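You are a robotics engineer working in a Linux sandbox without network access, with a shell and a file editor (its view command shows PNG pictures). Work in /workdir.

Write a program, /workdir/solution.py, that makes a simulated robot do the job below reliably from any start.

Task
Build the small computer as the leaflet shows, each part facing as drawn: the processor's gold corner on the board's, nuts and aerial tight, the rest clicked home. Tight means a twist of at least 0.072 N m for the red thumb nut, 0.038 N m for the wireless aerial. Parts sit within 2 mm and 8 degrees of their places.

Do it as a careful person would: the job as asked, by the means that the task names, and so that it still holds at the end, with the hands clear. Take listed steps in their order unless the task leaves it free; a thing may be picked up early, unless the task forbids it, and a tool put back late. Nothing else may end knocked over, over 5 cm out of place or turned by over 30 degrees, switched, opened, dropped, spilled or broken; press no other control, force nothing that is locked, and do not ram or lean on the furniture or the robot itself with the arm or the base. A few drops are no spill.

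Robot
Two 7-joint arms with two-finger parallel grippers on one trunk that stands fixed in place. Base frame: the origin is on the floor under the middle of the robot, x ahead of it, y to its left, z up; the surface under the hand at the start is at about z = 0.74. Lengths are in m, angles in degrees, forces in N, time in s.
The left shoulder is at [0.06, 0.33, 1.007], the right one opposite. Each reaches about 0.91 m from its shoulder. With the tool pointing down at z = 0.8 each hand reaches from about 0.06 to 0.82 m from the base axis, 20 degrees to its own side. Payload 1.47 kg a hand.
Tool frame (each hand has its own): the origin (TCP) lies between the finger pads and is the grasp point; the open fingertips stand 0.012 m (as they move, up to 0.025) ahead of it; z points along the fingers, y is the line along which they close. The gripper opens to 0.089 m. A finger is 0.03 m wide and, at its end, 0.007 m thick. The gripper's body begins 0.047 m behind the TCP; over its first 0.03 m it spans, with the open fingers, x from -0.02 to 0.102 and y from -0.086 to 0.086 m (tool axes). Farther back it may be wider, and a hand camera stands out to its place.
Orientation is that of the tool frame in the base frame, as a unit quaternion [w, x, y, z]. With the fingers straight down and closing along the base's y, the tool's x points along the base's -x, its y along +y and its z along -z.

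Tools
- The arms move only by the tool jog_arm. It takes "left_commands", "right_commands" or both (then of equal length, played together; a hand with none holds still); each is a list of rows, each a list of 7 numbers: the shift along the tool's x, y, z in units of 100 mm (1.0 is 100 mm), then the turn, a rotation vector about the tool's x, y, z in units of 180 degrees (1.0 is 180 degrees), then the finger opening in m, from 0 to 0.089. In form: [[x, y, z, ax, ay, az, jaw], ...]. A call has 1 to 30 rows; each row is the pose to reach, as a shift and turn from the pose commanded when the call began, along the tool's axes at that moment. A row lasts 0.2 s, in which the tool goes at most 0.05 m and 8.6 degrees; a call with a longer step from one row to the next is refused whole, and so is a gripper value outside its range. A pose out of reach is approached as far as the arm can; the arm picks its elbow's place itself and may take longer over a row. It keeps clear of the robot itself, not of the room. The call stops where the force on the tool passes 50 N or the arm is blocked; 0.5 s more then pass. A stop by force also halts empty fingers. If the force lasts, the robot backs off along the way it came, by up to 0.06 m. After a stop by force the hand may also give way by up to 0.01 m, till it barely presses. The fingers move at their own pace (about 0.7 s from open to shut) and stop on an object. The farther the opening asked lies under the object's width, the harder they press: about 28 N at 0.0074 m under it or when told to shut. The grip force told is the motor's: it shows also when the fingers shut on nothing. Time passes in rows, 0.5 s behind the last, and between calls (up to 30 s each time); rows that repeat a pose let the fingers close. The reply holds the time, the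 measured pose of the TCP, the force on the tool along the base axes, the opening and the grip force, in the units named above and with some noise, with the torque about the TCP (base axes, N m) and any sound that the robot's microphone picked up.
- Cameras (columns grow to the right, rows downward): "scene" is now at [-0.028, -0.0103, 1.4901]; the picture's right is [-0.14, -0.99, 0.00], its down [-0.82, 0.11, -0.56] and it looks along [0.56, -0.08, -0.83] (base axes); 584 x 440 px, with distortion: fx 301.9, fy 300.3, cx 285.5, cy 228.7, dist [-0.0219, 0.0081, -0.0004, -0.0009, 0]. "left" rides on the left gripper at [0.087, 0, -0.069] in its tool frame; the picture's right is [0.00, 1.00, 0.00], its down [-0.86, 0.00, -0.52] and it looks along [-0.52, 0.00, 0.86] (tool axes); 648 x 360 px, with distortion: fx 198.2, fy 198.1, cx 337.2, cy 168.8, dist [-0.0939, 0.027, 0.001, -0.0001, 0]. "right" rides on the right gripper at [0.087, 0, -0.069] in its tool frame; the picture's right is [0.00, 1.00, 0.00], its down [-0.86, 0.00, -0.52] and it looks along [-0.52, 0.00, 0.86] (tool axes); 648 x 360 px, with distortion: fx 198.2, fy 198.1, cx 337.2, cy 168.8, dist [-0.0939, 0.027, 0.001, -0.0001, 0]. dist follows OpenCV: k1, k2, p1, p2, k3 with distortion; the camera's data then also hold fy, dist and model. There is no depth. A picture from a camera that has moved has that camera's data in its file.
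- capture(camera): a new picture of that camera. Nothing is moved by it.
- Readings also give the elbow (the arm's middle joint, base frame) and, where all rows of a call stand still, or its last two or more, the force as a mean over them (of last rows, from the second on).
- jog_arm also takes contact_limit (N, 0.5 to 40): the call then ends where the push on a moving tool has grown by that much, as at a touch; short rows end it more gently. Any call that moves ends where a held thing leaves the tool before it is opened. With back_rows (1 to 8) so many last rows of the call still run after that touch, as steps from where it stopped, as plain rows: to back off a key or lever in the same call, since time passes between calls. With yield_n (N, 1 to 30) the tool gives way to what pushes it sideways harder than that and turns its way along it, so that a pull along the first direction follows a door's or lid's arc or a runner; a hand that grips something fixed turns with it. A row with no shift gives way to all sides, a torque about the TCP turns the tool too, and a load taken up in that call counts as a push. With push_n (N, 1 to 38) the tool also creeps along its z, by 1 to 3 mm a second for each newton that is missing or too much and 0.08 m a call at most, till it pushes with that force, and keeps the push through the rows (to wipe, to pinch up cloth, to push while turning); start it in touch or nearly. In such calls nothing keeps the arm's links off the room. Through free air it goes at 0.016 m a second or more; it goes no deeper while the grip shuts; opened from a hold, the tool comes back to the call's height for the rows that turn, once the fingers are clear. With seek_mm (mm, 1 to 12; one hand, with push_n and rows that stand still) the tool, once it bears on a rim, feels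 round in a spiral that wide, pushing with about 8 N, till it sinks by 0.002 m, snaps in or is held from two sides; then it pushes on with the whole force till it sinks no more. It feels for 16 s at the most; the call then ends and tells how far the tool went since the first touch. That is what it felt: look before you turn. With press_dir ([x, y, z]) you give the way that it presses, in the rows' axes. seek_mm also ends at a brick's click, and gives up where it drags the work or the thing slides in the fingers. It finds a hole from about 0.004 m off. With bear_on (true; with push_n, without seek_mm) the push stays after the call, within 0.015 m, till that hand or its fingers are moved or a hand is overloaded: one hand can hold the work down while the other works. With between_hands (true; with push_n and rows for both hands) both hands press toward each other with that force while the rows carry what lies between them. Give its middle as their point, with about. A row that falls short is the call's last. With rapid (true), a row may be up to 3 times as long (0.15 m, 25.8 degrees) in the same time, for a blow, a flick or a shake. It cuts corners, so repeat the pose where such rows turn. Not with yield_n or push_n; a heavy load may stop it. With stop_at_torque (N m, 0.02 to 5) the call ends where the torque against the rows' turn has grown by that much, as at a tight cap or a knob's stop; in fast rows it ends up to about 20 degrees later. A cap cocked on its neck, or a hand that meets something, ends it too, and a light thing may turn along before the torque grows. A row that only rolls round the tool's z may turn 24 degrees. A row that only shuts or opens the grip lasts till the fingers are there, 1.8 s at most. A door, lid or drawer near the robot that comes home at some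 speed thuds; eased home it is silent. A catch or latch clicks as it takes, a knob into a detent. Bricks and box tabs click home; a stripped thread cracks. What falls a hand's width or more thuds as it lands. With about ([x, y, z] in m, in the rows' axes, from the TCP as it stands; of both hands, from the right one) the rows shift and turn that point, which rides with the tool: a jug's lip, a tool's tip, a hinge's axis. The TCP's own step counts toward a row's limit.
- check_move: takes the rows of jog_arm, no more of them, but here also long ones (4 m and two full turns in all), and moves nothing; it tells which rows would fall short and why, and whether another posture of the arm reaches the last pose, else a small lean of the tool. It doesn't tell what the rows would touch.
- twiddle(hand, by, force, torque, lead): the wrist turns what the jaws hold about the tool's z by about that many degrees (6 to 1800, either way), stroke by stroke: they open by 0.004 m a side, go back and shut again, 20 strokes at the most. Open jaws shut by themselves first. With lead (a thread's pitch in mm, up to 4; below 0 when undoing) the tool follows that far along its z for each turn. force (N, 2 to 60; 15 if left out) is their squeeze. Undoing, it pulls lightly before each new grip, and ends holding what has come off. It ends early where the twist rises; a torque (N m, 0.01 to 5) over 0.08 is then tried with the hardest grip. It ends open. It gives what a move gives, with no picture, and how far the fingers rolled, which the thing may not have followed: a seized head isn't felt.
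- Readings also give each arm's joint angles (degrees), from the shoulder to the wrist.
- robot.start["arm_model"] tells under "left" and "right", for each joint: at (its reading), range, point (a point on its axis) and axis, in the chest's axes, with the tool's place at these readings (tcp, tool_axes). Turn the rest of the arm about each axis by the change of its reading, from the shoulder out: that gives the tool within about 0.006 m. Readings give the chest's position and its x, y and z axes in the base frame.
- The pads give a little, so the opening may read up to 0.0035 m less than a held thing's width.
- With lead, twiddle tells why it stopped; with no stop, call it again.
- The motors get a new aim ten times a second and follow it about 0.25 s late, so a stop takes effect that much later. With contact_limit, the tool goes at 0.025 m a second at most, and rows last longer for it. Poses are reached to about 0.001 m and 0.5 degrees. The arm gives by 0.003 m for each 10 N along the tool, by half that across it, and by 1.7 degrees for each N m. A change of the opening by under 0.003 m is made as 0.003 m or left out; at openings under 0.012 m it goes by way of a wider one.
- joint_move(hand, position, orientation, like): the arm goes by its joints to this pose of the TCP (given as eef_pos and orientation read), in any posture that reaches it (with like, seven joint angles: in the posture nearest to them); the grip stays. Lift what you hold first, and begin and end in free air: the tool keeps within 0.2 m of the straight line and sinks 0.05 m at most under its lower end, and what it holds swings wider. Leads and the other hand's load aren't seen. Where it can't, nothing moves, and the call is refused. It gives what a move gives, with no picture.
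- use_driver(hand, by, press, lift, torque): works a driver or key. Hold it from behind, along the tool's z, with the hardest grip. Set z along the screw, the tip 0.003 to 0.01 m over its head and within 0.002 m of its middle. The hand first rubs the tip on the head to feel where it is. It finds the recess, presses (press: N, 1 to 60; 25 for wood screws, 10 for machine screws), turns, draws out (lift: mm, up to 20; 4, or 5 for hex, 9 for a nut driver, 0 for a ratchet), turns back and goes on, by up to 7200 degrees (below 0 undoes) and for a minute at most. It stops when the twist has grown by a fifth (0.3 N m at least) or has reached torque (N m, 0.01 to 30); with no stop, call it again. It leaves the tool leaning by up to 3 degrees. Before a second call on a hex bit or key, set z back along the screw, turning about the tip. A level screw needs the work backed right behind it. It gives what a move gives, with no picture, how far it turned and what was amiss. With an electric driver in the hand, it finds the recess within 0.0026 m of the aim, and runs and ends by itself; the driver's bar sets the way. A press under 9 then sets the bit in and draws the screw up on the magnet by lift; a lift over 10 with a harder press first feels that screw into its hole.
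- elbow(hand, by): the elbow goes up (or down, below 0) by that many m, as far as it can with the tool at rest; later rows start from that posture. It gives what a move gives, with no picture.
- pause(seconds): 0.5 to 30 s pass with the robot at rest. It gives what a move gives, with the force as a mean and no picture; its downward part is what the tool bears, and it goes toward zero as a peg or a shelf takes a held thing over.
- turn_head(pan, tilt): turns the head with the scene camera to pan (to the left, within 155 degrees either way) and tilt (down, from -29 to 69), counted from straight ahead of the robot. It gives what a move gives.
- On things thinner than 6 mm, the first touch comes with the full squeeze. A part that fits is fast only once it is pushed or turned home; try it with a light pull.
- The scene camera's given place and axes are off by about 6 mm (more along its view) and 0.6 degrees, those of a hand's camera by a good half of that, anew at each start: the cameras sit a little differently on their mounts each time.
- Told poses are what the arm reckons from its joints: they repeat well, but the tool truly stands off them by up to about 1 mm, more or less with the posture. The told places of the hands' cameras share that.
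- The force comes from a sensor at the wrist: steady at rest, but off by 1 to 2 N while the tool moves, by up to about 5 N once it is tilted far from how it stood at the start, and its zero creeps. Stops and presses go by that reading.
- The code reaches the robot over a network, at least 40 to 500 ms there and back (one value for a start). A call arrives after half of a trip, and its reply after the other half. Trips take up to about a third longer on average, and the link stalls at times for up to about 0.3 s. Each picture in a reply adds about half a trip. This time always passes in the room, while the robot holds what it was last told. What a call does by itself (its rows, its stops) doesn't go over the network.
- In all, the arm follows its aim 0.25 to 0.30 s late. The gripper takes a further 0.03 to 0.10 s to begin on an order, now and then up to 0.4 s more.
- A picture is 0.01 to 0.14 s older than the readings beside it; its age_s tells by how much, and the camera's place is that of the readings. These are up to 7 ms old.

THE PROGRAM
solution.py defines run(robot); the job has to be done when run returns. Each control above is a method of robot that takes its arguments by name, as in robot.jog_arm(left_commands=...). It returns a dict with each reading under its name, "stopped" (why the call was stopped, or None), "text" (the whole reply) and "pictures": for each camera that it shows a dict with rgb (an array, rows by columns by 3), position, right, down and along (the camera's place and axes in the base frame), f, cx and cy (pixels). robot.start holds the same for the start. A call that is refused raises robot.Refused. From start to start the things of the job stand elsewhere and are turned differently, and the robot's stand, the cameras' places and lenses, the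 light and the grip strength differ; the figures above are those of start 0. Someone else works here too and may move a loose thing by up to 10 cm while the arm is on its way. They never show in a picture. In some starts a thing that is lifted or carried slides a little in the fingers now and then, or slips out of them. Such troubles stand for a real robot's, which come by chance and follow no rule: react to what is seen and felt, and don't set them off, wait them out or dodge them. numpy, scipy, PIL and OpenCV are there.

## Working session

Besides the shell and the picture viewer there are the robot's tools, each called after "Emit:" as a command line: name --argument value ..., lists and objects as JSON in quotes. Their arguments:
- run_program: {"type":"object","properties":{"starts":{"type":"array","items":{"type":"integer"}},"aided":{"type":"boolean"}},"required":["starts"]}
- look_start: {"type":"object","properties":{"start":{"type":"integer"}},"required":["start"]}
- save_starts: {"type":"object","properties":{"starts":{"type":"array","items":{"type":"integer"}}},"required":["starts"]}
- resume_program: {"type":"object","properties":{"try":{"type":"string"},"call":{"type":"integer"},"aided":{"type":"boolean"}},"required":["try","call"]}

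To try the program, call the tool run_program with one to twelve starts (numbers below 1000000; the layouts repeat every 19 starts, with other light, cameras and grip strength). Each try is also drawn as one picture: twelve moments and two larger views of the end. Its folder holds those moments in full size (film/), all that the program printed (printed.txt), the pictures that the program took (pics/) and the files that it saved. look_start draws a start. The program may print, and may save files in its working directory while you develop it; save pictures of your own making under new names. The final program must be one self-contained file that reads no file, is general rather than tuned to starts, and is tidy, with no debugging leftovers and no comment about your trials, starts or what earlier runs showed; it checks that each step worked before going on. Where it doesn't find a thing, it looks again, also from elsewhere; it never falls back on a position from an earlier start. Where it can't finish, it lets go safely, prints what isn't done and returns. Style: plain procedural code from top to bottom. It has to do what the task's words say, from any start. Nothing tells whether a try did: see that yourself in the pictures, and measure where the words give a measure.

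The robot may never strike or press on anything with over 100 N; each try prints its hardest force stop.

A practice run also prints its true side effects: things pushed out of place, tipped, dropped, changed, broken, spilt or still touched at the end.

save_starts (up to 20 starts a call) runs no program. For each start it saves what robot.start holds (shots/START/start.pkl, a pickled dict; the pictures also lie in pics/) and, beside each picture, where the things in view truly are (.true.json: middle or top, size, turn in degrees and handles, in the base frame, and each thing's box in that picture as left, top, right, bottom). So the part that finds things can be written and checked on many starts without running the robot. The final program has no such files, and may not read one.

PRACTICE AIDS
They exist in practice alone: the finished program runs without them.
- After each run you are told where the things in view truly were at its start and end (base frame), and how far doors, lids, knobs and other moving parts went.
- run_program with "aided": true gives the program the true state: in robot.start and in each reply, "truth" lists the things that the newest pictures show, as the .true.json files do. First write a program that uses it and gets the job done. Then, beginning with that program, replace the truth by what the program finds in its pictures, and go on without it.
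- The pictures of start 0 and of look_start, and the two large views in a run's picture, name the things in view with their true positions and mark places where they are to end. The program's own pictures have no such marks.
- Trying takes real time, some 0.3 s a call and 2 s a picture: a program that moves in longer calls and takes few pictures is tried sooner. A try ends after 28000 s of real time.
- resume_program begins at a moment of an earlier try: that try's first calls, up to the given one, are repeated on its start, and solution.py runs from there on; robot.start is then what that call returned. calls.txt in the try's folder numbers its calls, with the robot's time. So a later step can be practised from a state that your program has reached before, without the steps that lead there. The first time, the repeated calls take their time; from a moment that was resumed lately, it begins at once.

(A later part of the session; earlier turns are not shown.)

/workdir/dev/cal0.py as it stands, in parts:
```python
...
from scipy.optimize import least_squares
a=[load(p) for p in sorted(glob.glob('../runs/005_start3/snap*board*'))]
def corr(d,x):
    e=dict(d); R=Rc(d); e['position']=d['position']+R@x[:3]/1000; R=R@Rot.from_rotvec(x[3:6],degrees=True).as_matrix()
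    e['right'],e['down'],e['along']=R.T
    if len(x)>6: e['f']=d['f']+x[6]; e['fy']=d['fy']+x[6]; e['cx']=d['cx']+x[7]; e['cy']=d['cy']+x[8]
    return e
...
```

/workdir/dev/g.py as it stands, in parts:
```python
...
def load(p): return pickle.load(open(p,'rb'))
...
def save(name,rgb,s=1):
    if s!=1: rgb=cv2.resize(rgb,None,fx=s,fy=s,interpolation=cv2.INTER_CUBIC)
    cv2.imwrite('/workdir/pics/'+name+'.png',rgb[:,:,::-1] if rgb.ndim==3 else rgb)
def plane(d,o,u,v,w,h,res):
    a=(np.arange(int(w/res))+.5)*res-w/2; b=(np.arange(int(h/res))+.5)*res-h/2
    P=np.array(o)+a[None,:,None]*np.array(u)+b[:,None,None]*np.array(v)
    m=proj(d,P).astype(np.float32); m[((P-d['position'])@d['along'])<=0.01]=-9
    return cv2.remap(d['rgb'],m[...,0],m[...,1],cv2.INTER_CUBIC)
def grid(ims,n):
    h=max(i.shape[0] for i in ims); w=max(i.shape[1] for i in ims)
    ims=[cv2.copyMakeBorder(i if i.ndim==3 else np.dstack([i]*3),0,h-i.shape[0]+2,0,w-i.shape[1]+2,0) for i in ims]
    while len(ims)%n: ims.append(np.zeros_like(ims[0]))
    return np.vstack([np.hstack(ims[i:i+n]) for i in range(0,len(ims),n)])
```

```bash
cd /workdir/dev; cat > meas.py <<'E'
from g import *
from cal0 import corr
X=np.array([1.01,2.87,-3.72,0.42,0,0.04,-0.8,-0.75,-0.91])
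A=[corr(load(p),X) for p in sorted(glob.glob('../runs/005_start3/snap*'))]
B=[corr(load(p),X) for p in sorted(glob.glob('../runs/007_start3/snap*'))]
def T(x,y,z,yaw):
    M=np.eye(4); M[:3,:3]=Rot.from_euler('z',yaw,degrees=True).as_matrix(); M[:3,3]=x,y,z; return M
def ortho(d,M,ax,val,ur,vr,s=5,tick=10,gam=0.6):
    u,v={'z':(0,1),'y':(0,2),'x':(1,2)}[ax]; c=np.zeros(3); c['xyz'.index(ax)]=val; c[u]=np.mean(ur); c[v]=np.mean(vr)
    im=plane(d,M[:3,3]+M[:3,:3]@c/1000,M[:3,u],-M[:3,v],(ur[1]-ur[0])/1000+1e-9,(vr[1]-vr[0])/1000+1e-9,0.001/s)
    im=(255*(im/255.)**gam).astype(np.uint8)
    for a in range(int(np.ceil(ur[0]/tick))*tick,int(ur[1])+1,tick):
        x=int((a-ur[0])*s); cv2.putText(im,str(a),(x-10,12),0,0.4,(255,255,0),1)
        for b in range(int(np.ceil(vr[0]/tick))*tick,int(vr[1])+1,tick):
            y=int((vr[1]-b)*s); cv2.drawMarker(im,(x,y),(255,0,255),cv2.MARKER_CROSS,5); cv2.putText(im,str(b),(0,y+4),0,0.4,(255,255,0),1)
    cv2.putText(im,f'{ax}={val}',(30,30),0,0.5,(0,255,0),1)
    return im
E
python3 -c "
from meas import *
M=T(0.4314,0.2312,0.7679,-90.3)
save('a',grid([ortho(A[8],M,'z',0,(-95,95),(-95,95)),ortho(A[2],M,'z',7,(-95,95),(-95,95)),np.vstack([ortho(A[7],M,'x',70,(-95,95),(-5,40)),ortho(A[7],M,'x',38,(-95,95),(-5,40))]),np.vstack([ortho(A[0],M,'y',-67,(-95,95),(-5,40)),ortho(A[4],M,'y',85,(-95,95),(-5,40))])],2)[:1420])
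"
```

```text
(no output)
```

View /workdir/pics/a.png

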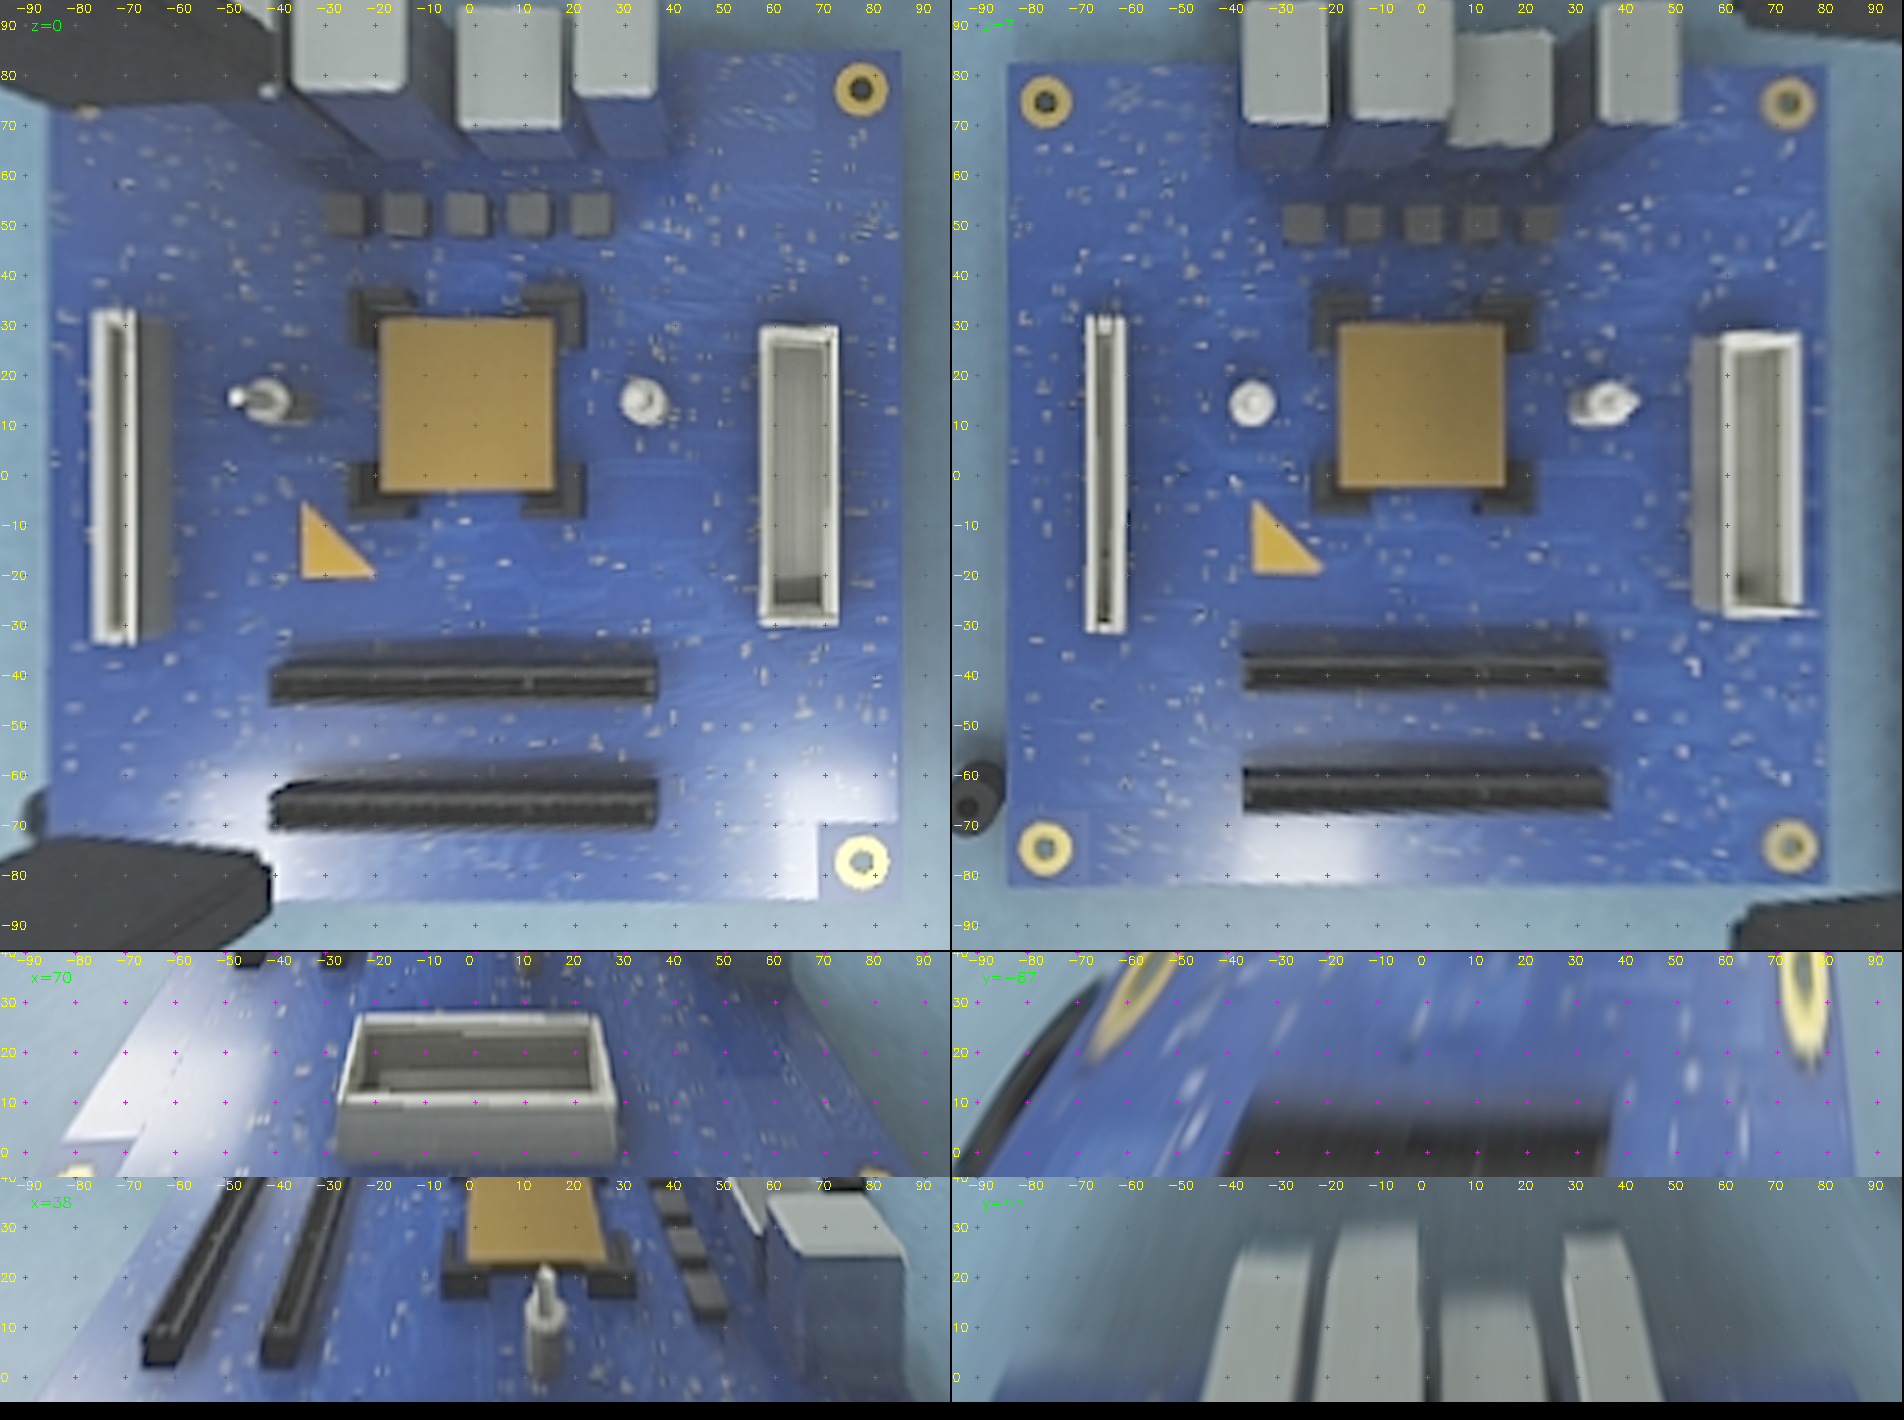

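```bash
cd /workdir/dev; python3 -c "
from meas import *
M=T(0.3965,-0.013,0.753,-90.3)
save('a',grid([ortho(A[11],M,'z',0,(-130,130),(-105,105),4),np.vstack([ortho(A[12],M,'x',108,(-105,105),(-15,30),4),ortho(A[12],M,'x',125,(-105,105),(-15,30),4),ortho(B[30],M,'x',100,(-105,105),(-15,30),4),ortho(B[22],M,'x',-102,(-105,105),(-15,30),4)])],2))
M=T(0.42,-0.30,0.741,-90)
save('b',grid([ortho(A[18],M,'z',4,(-130,130),(-100,100),4),ortho(A[22],M,'x',100,(-100,100),(-5,125),4),ortho(A[19],M,'y',70,(-130,130),(-5,125),4),ortho(B[31],M,'x',-90,(-100,100),(-5,125),4)],2))
"
```

```text
(no output)
```

View /workdir/pics/a.png

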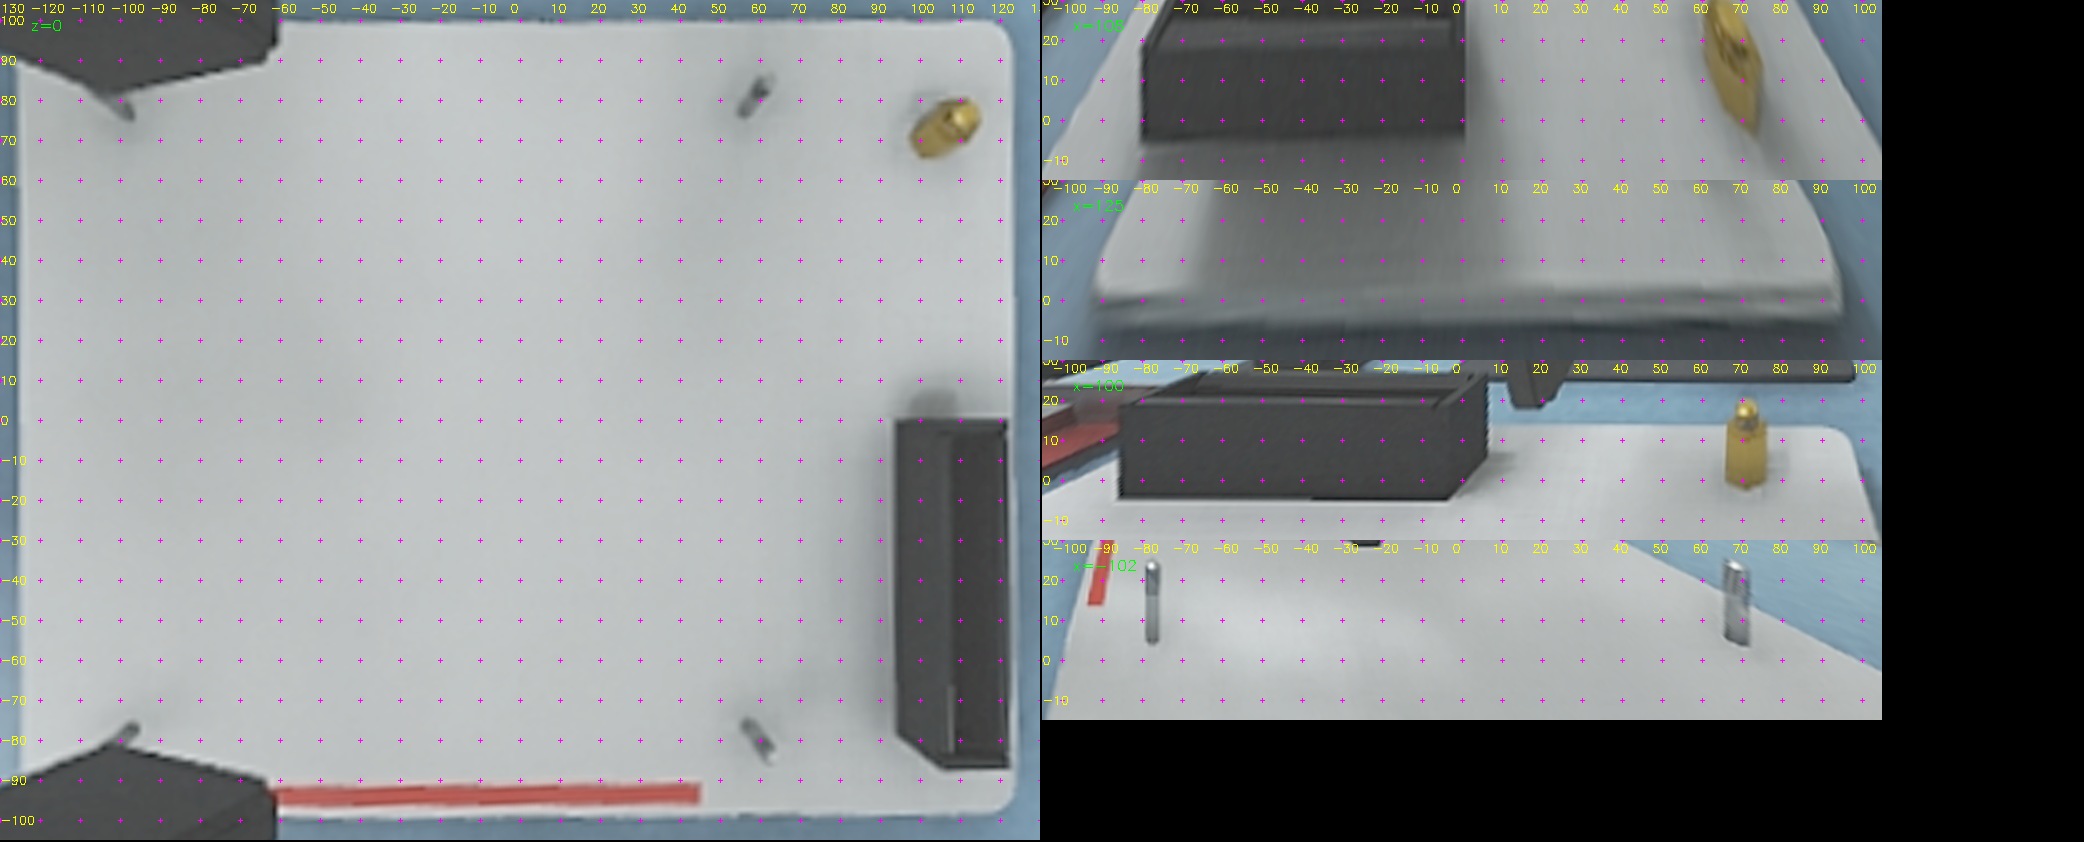

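View /workdir/pics/b.png

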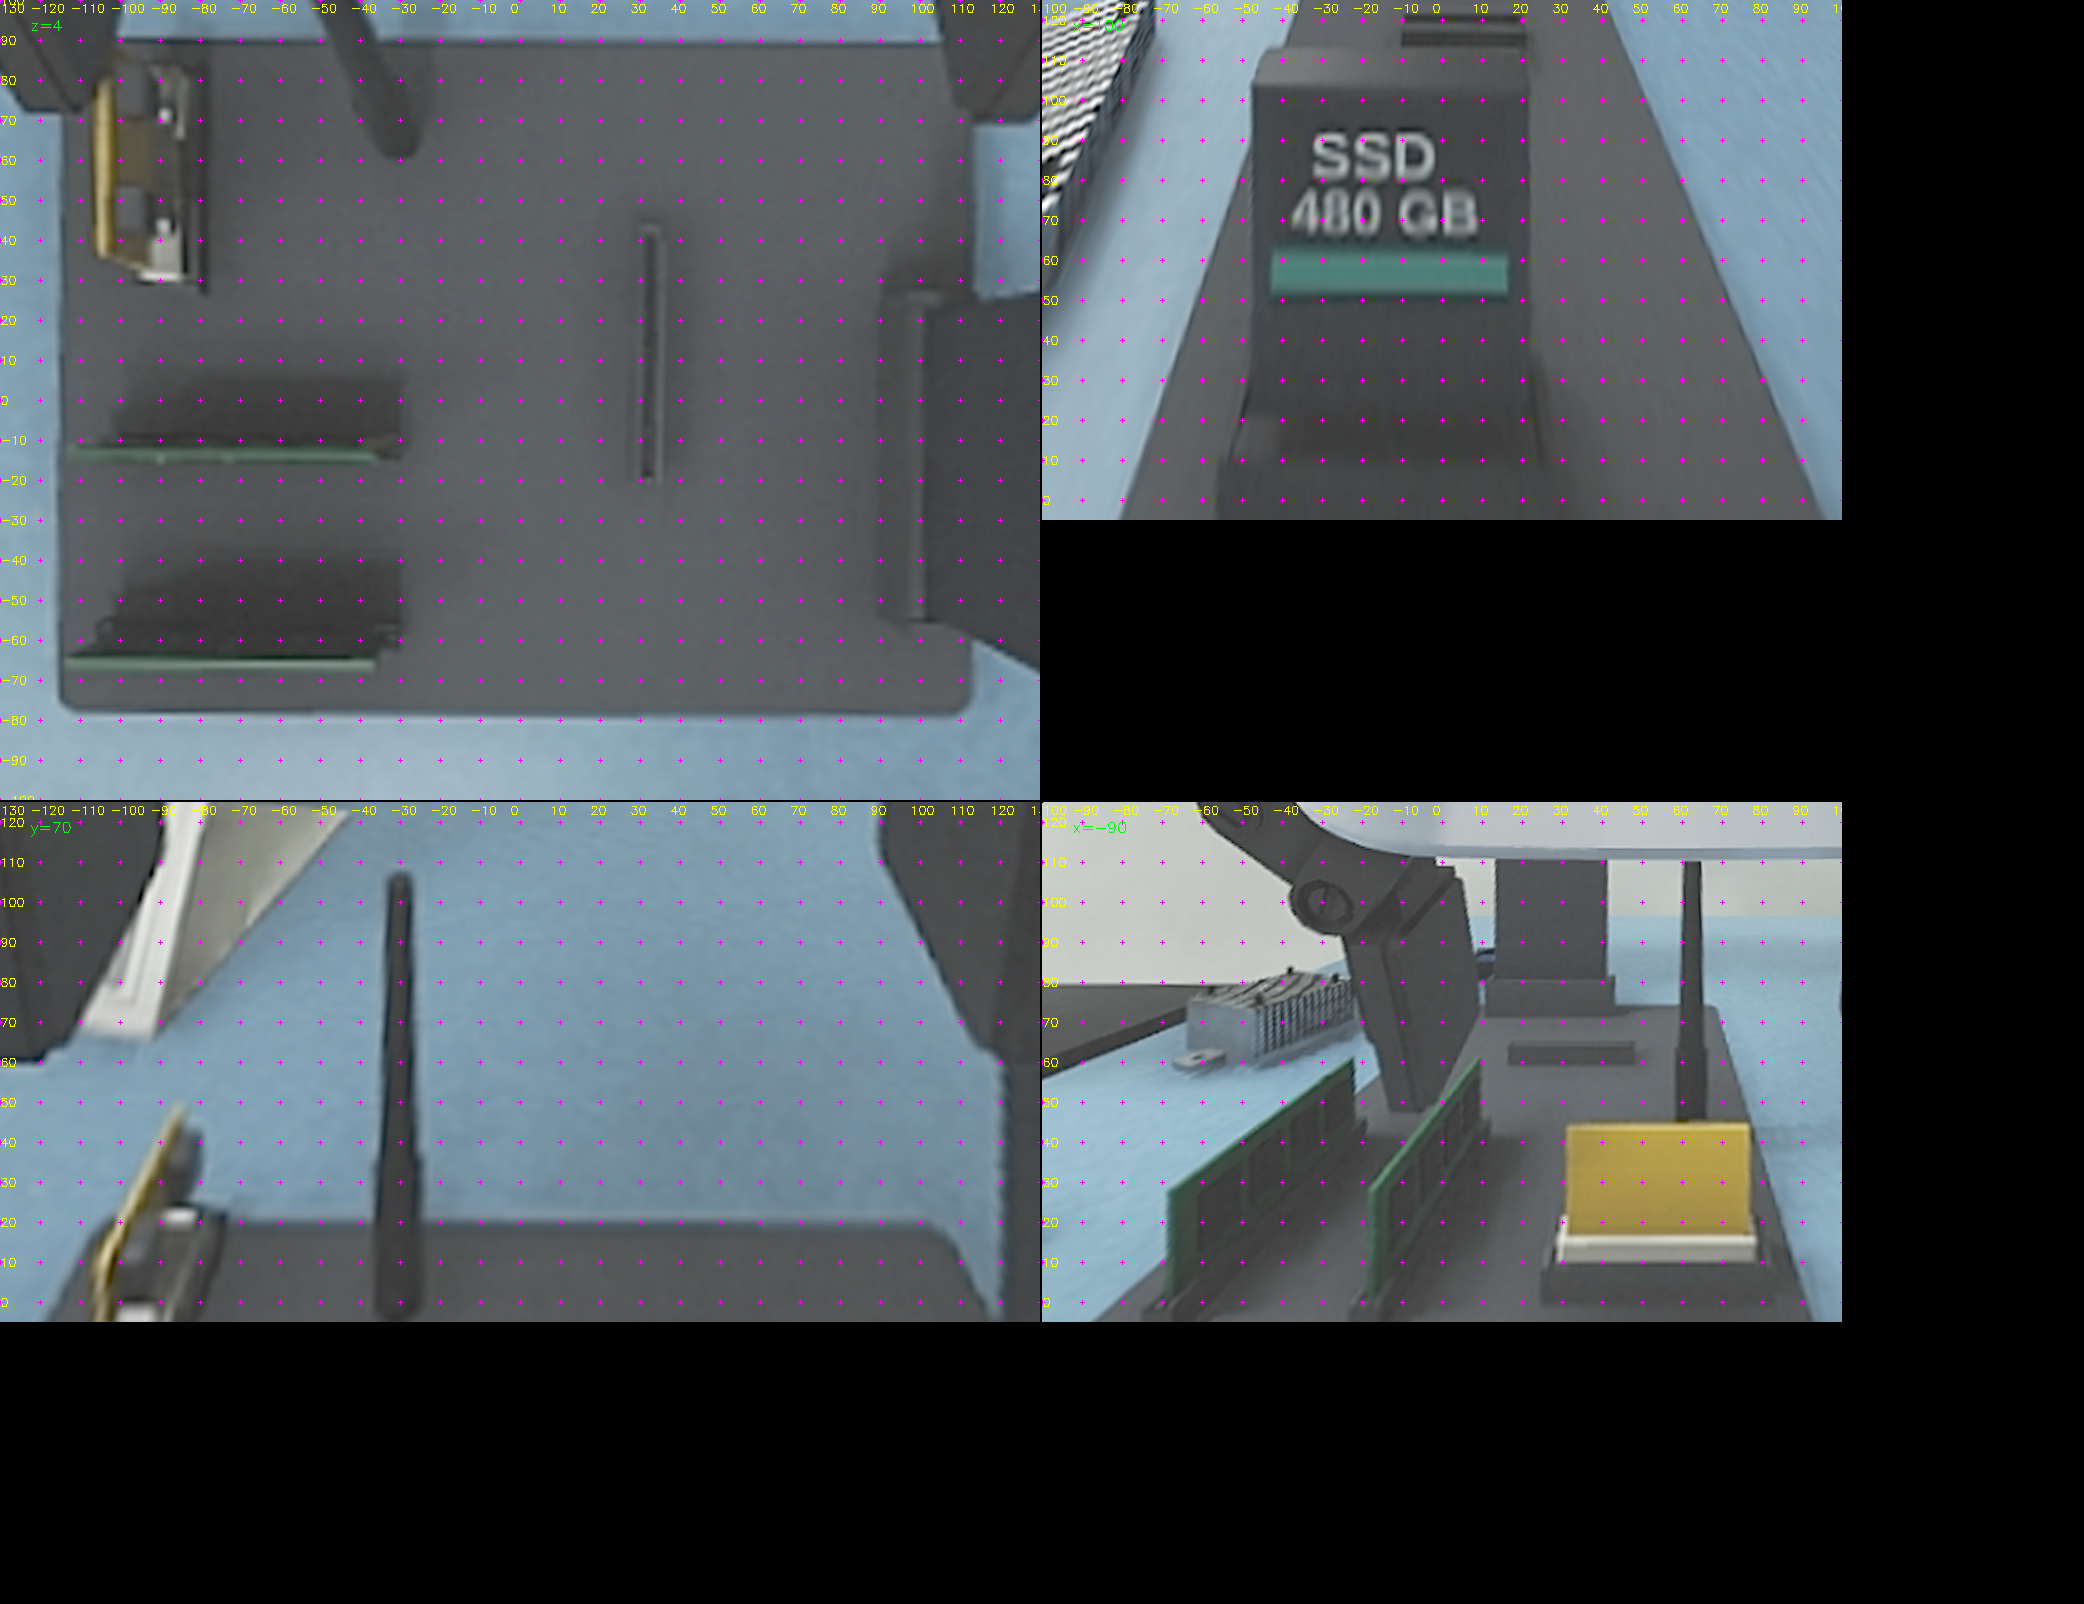

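```bash
cd /workdir/dev; python3 -c "
from meas import *
ims=[]
M=T(0.272,-0.2045,0.755,-90); ims+=[ortho(B[0],M,'z',4.5,(-30,30),(-30,30),7)]
M=T(0.26,-0.3655,0.741,-69.3); ims+=[ortho(B[5],M,'z',30,(-45,45),(-32,32),7),ortho(B[8],M,'x',-27,(-45,45),(-15,45),7)]
M=T(0.344,-0.505,0.741,76); ims+=[ortho(B[10],M,'z',15,(-30,30),(-30,30),7)]
M=T(0.363,-0.2345,0.747,-90); ims+=[ortho(B[28],M,'y',-1.5,(-45,45),(-10,40),7)]
M=T(0.475,-0.2145,0.745,-90); ims+=[ortho(A[22],M,'x',3,(-45,45),(-10,50),7)]
save('a',grid(ims,3))
M=T(0.245,-0.095,0.741,-90); ims=[ortho(B[12],M,'z',3,(-60,60),(-45,45),7),ortho(B[12],M,'z',14,(-60,60),(-45,45),7),ortho(B[16],M,'x',52,(-50,50),(-10,40),7),ortho(B[13],M,'y',-24,(-60,60),(-15,35),7),ortho(B[15],M,'y',17,(-60,60),(-15,35),7),ortho(B[14],M,'x',-38,(-50,50),(-15,35),7)]
save('b',np.vstack([grid(ims[:2],2),grid(ims[2:],2)]))
"
```

```text
(no output)
```

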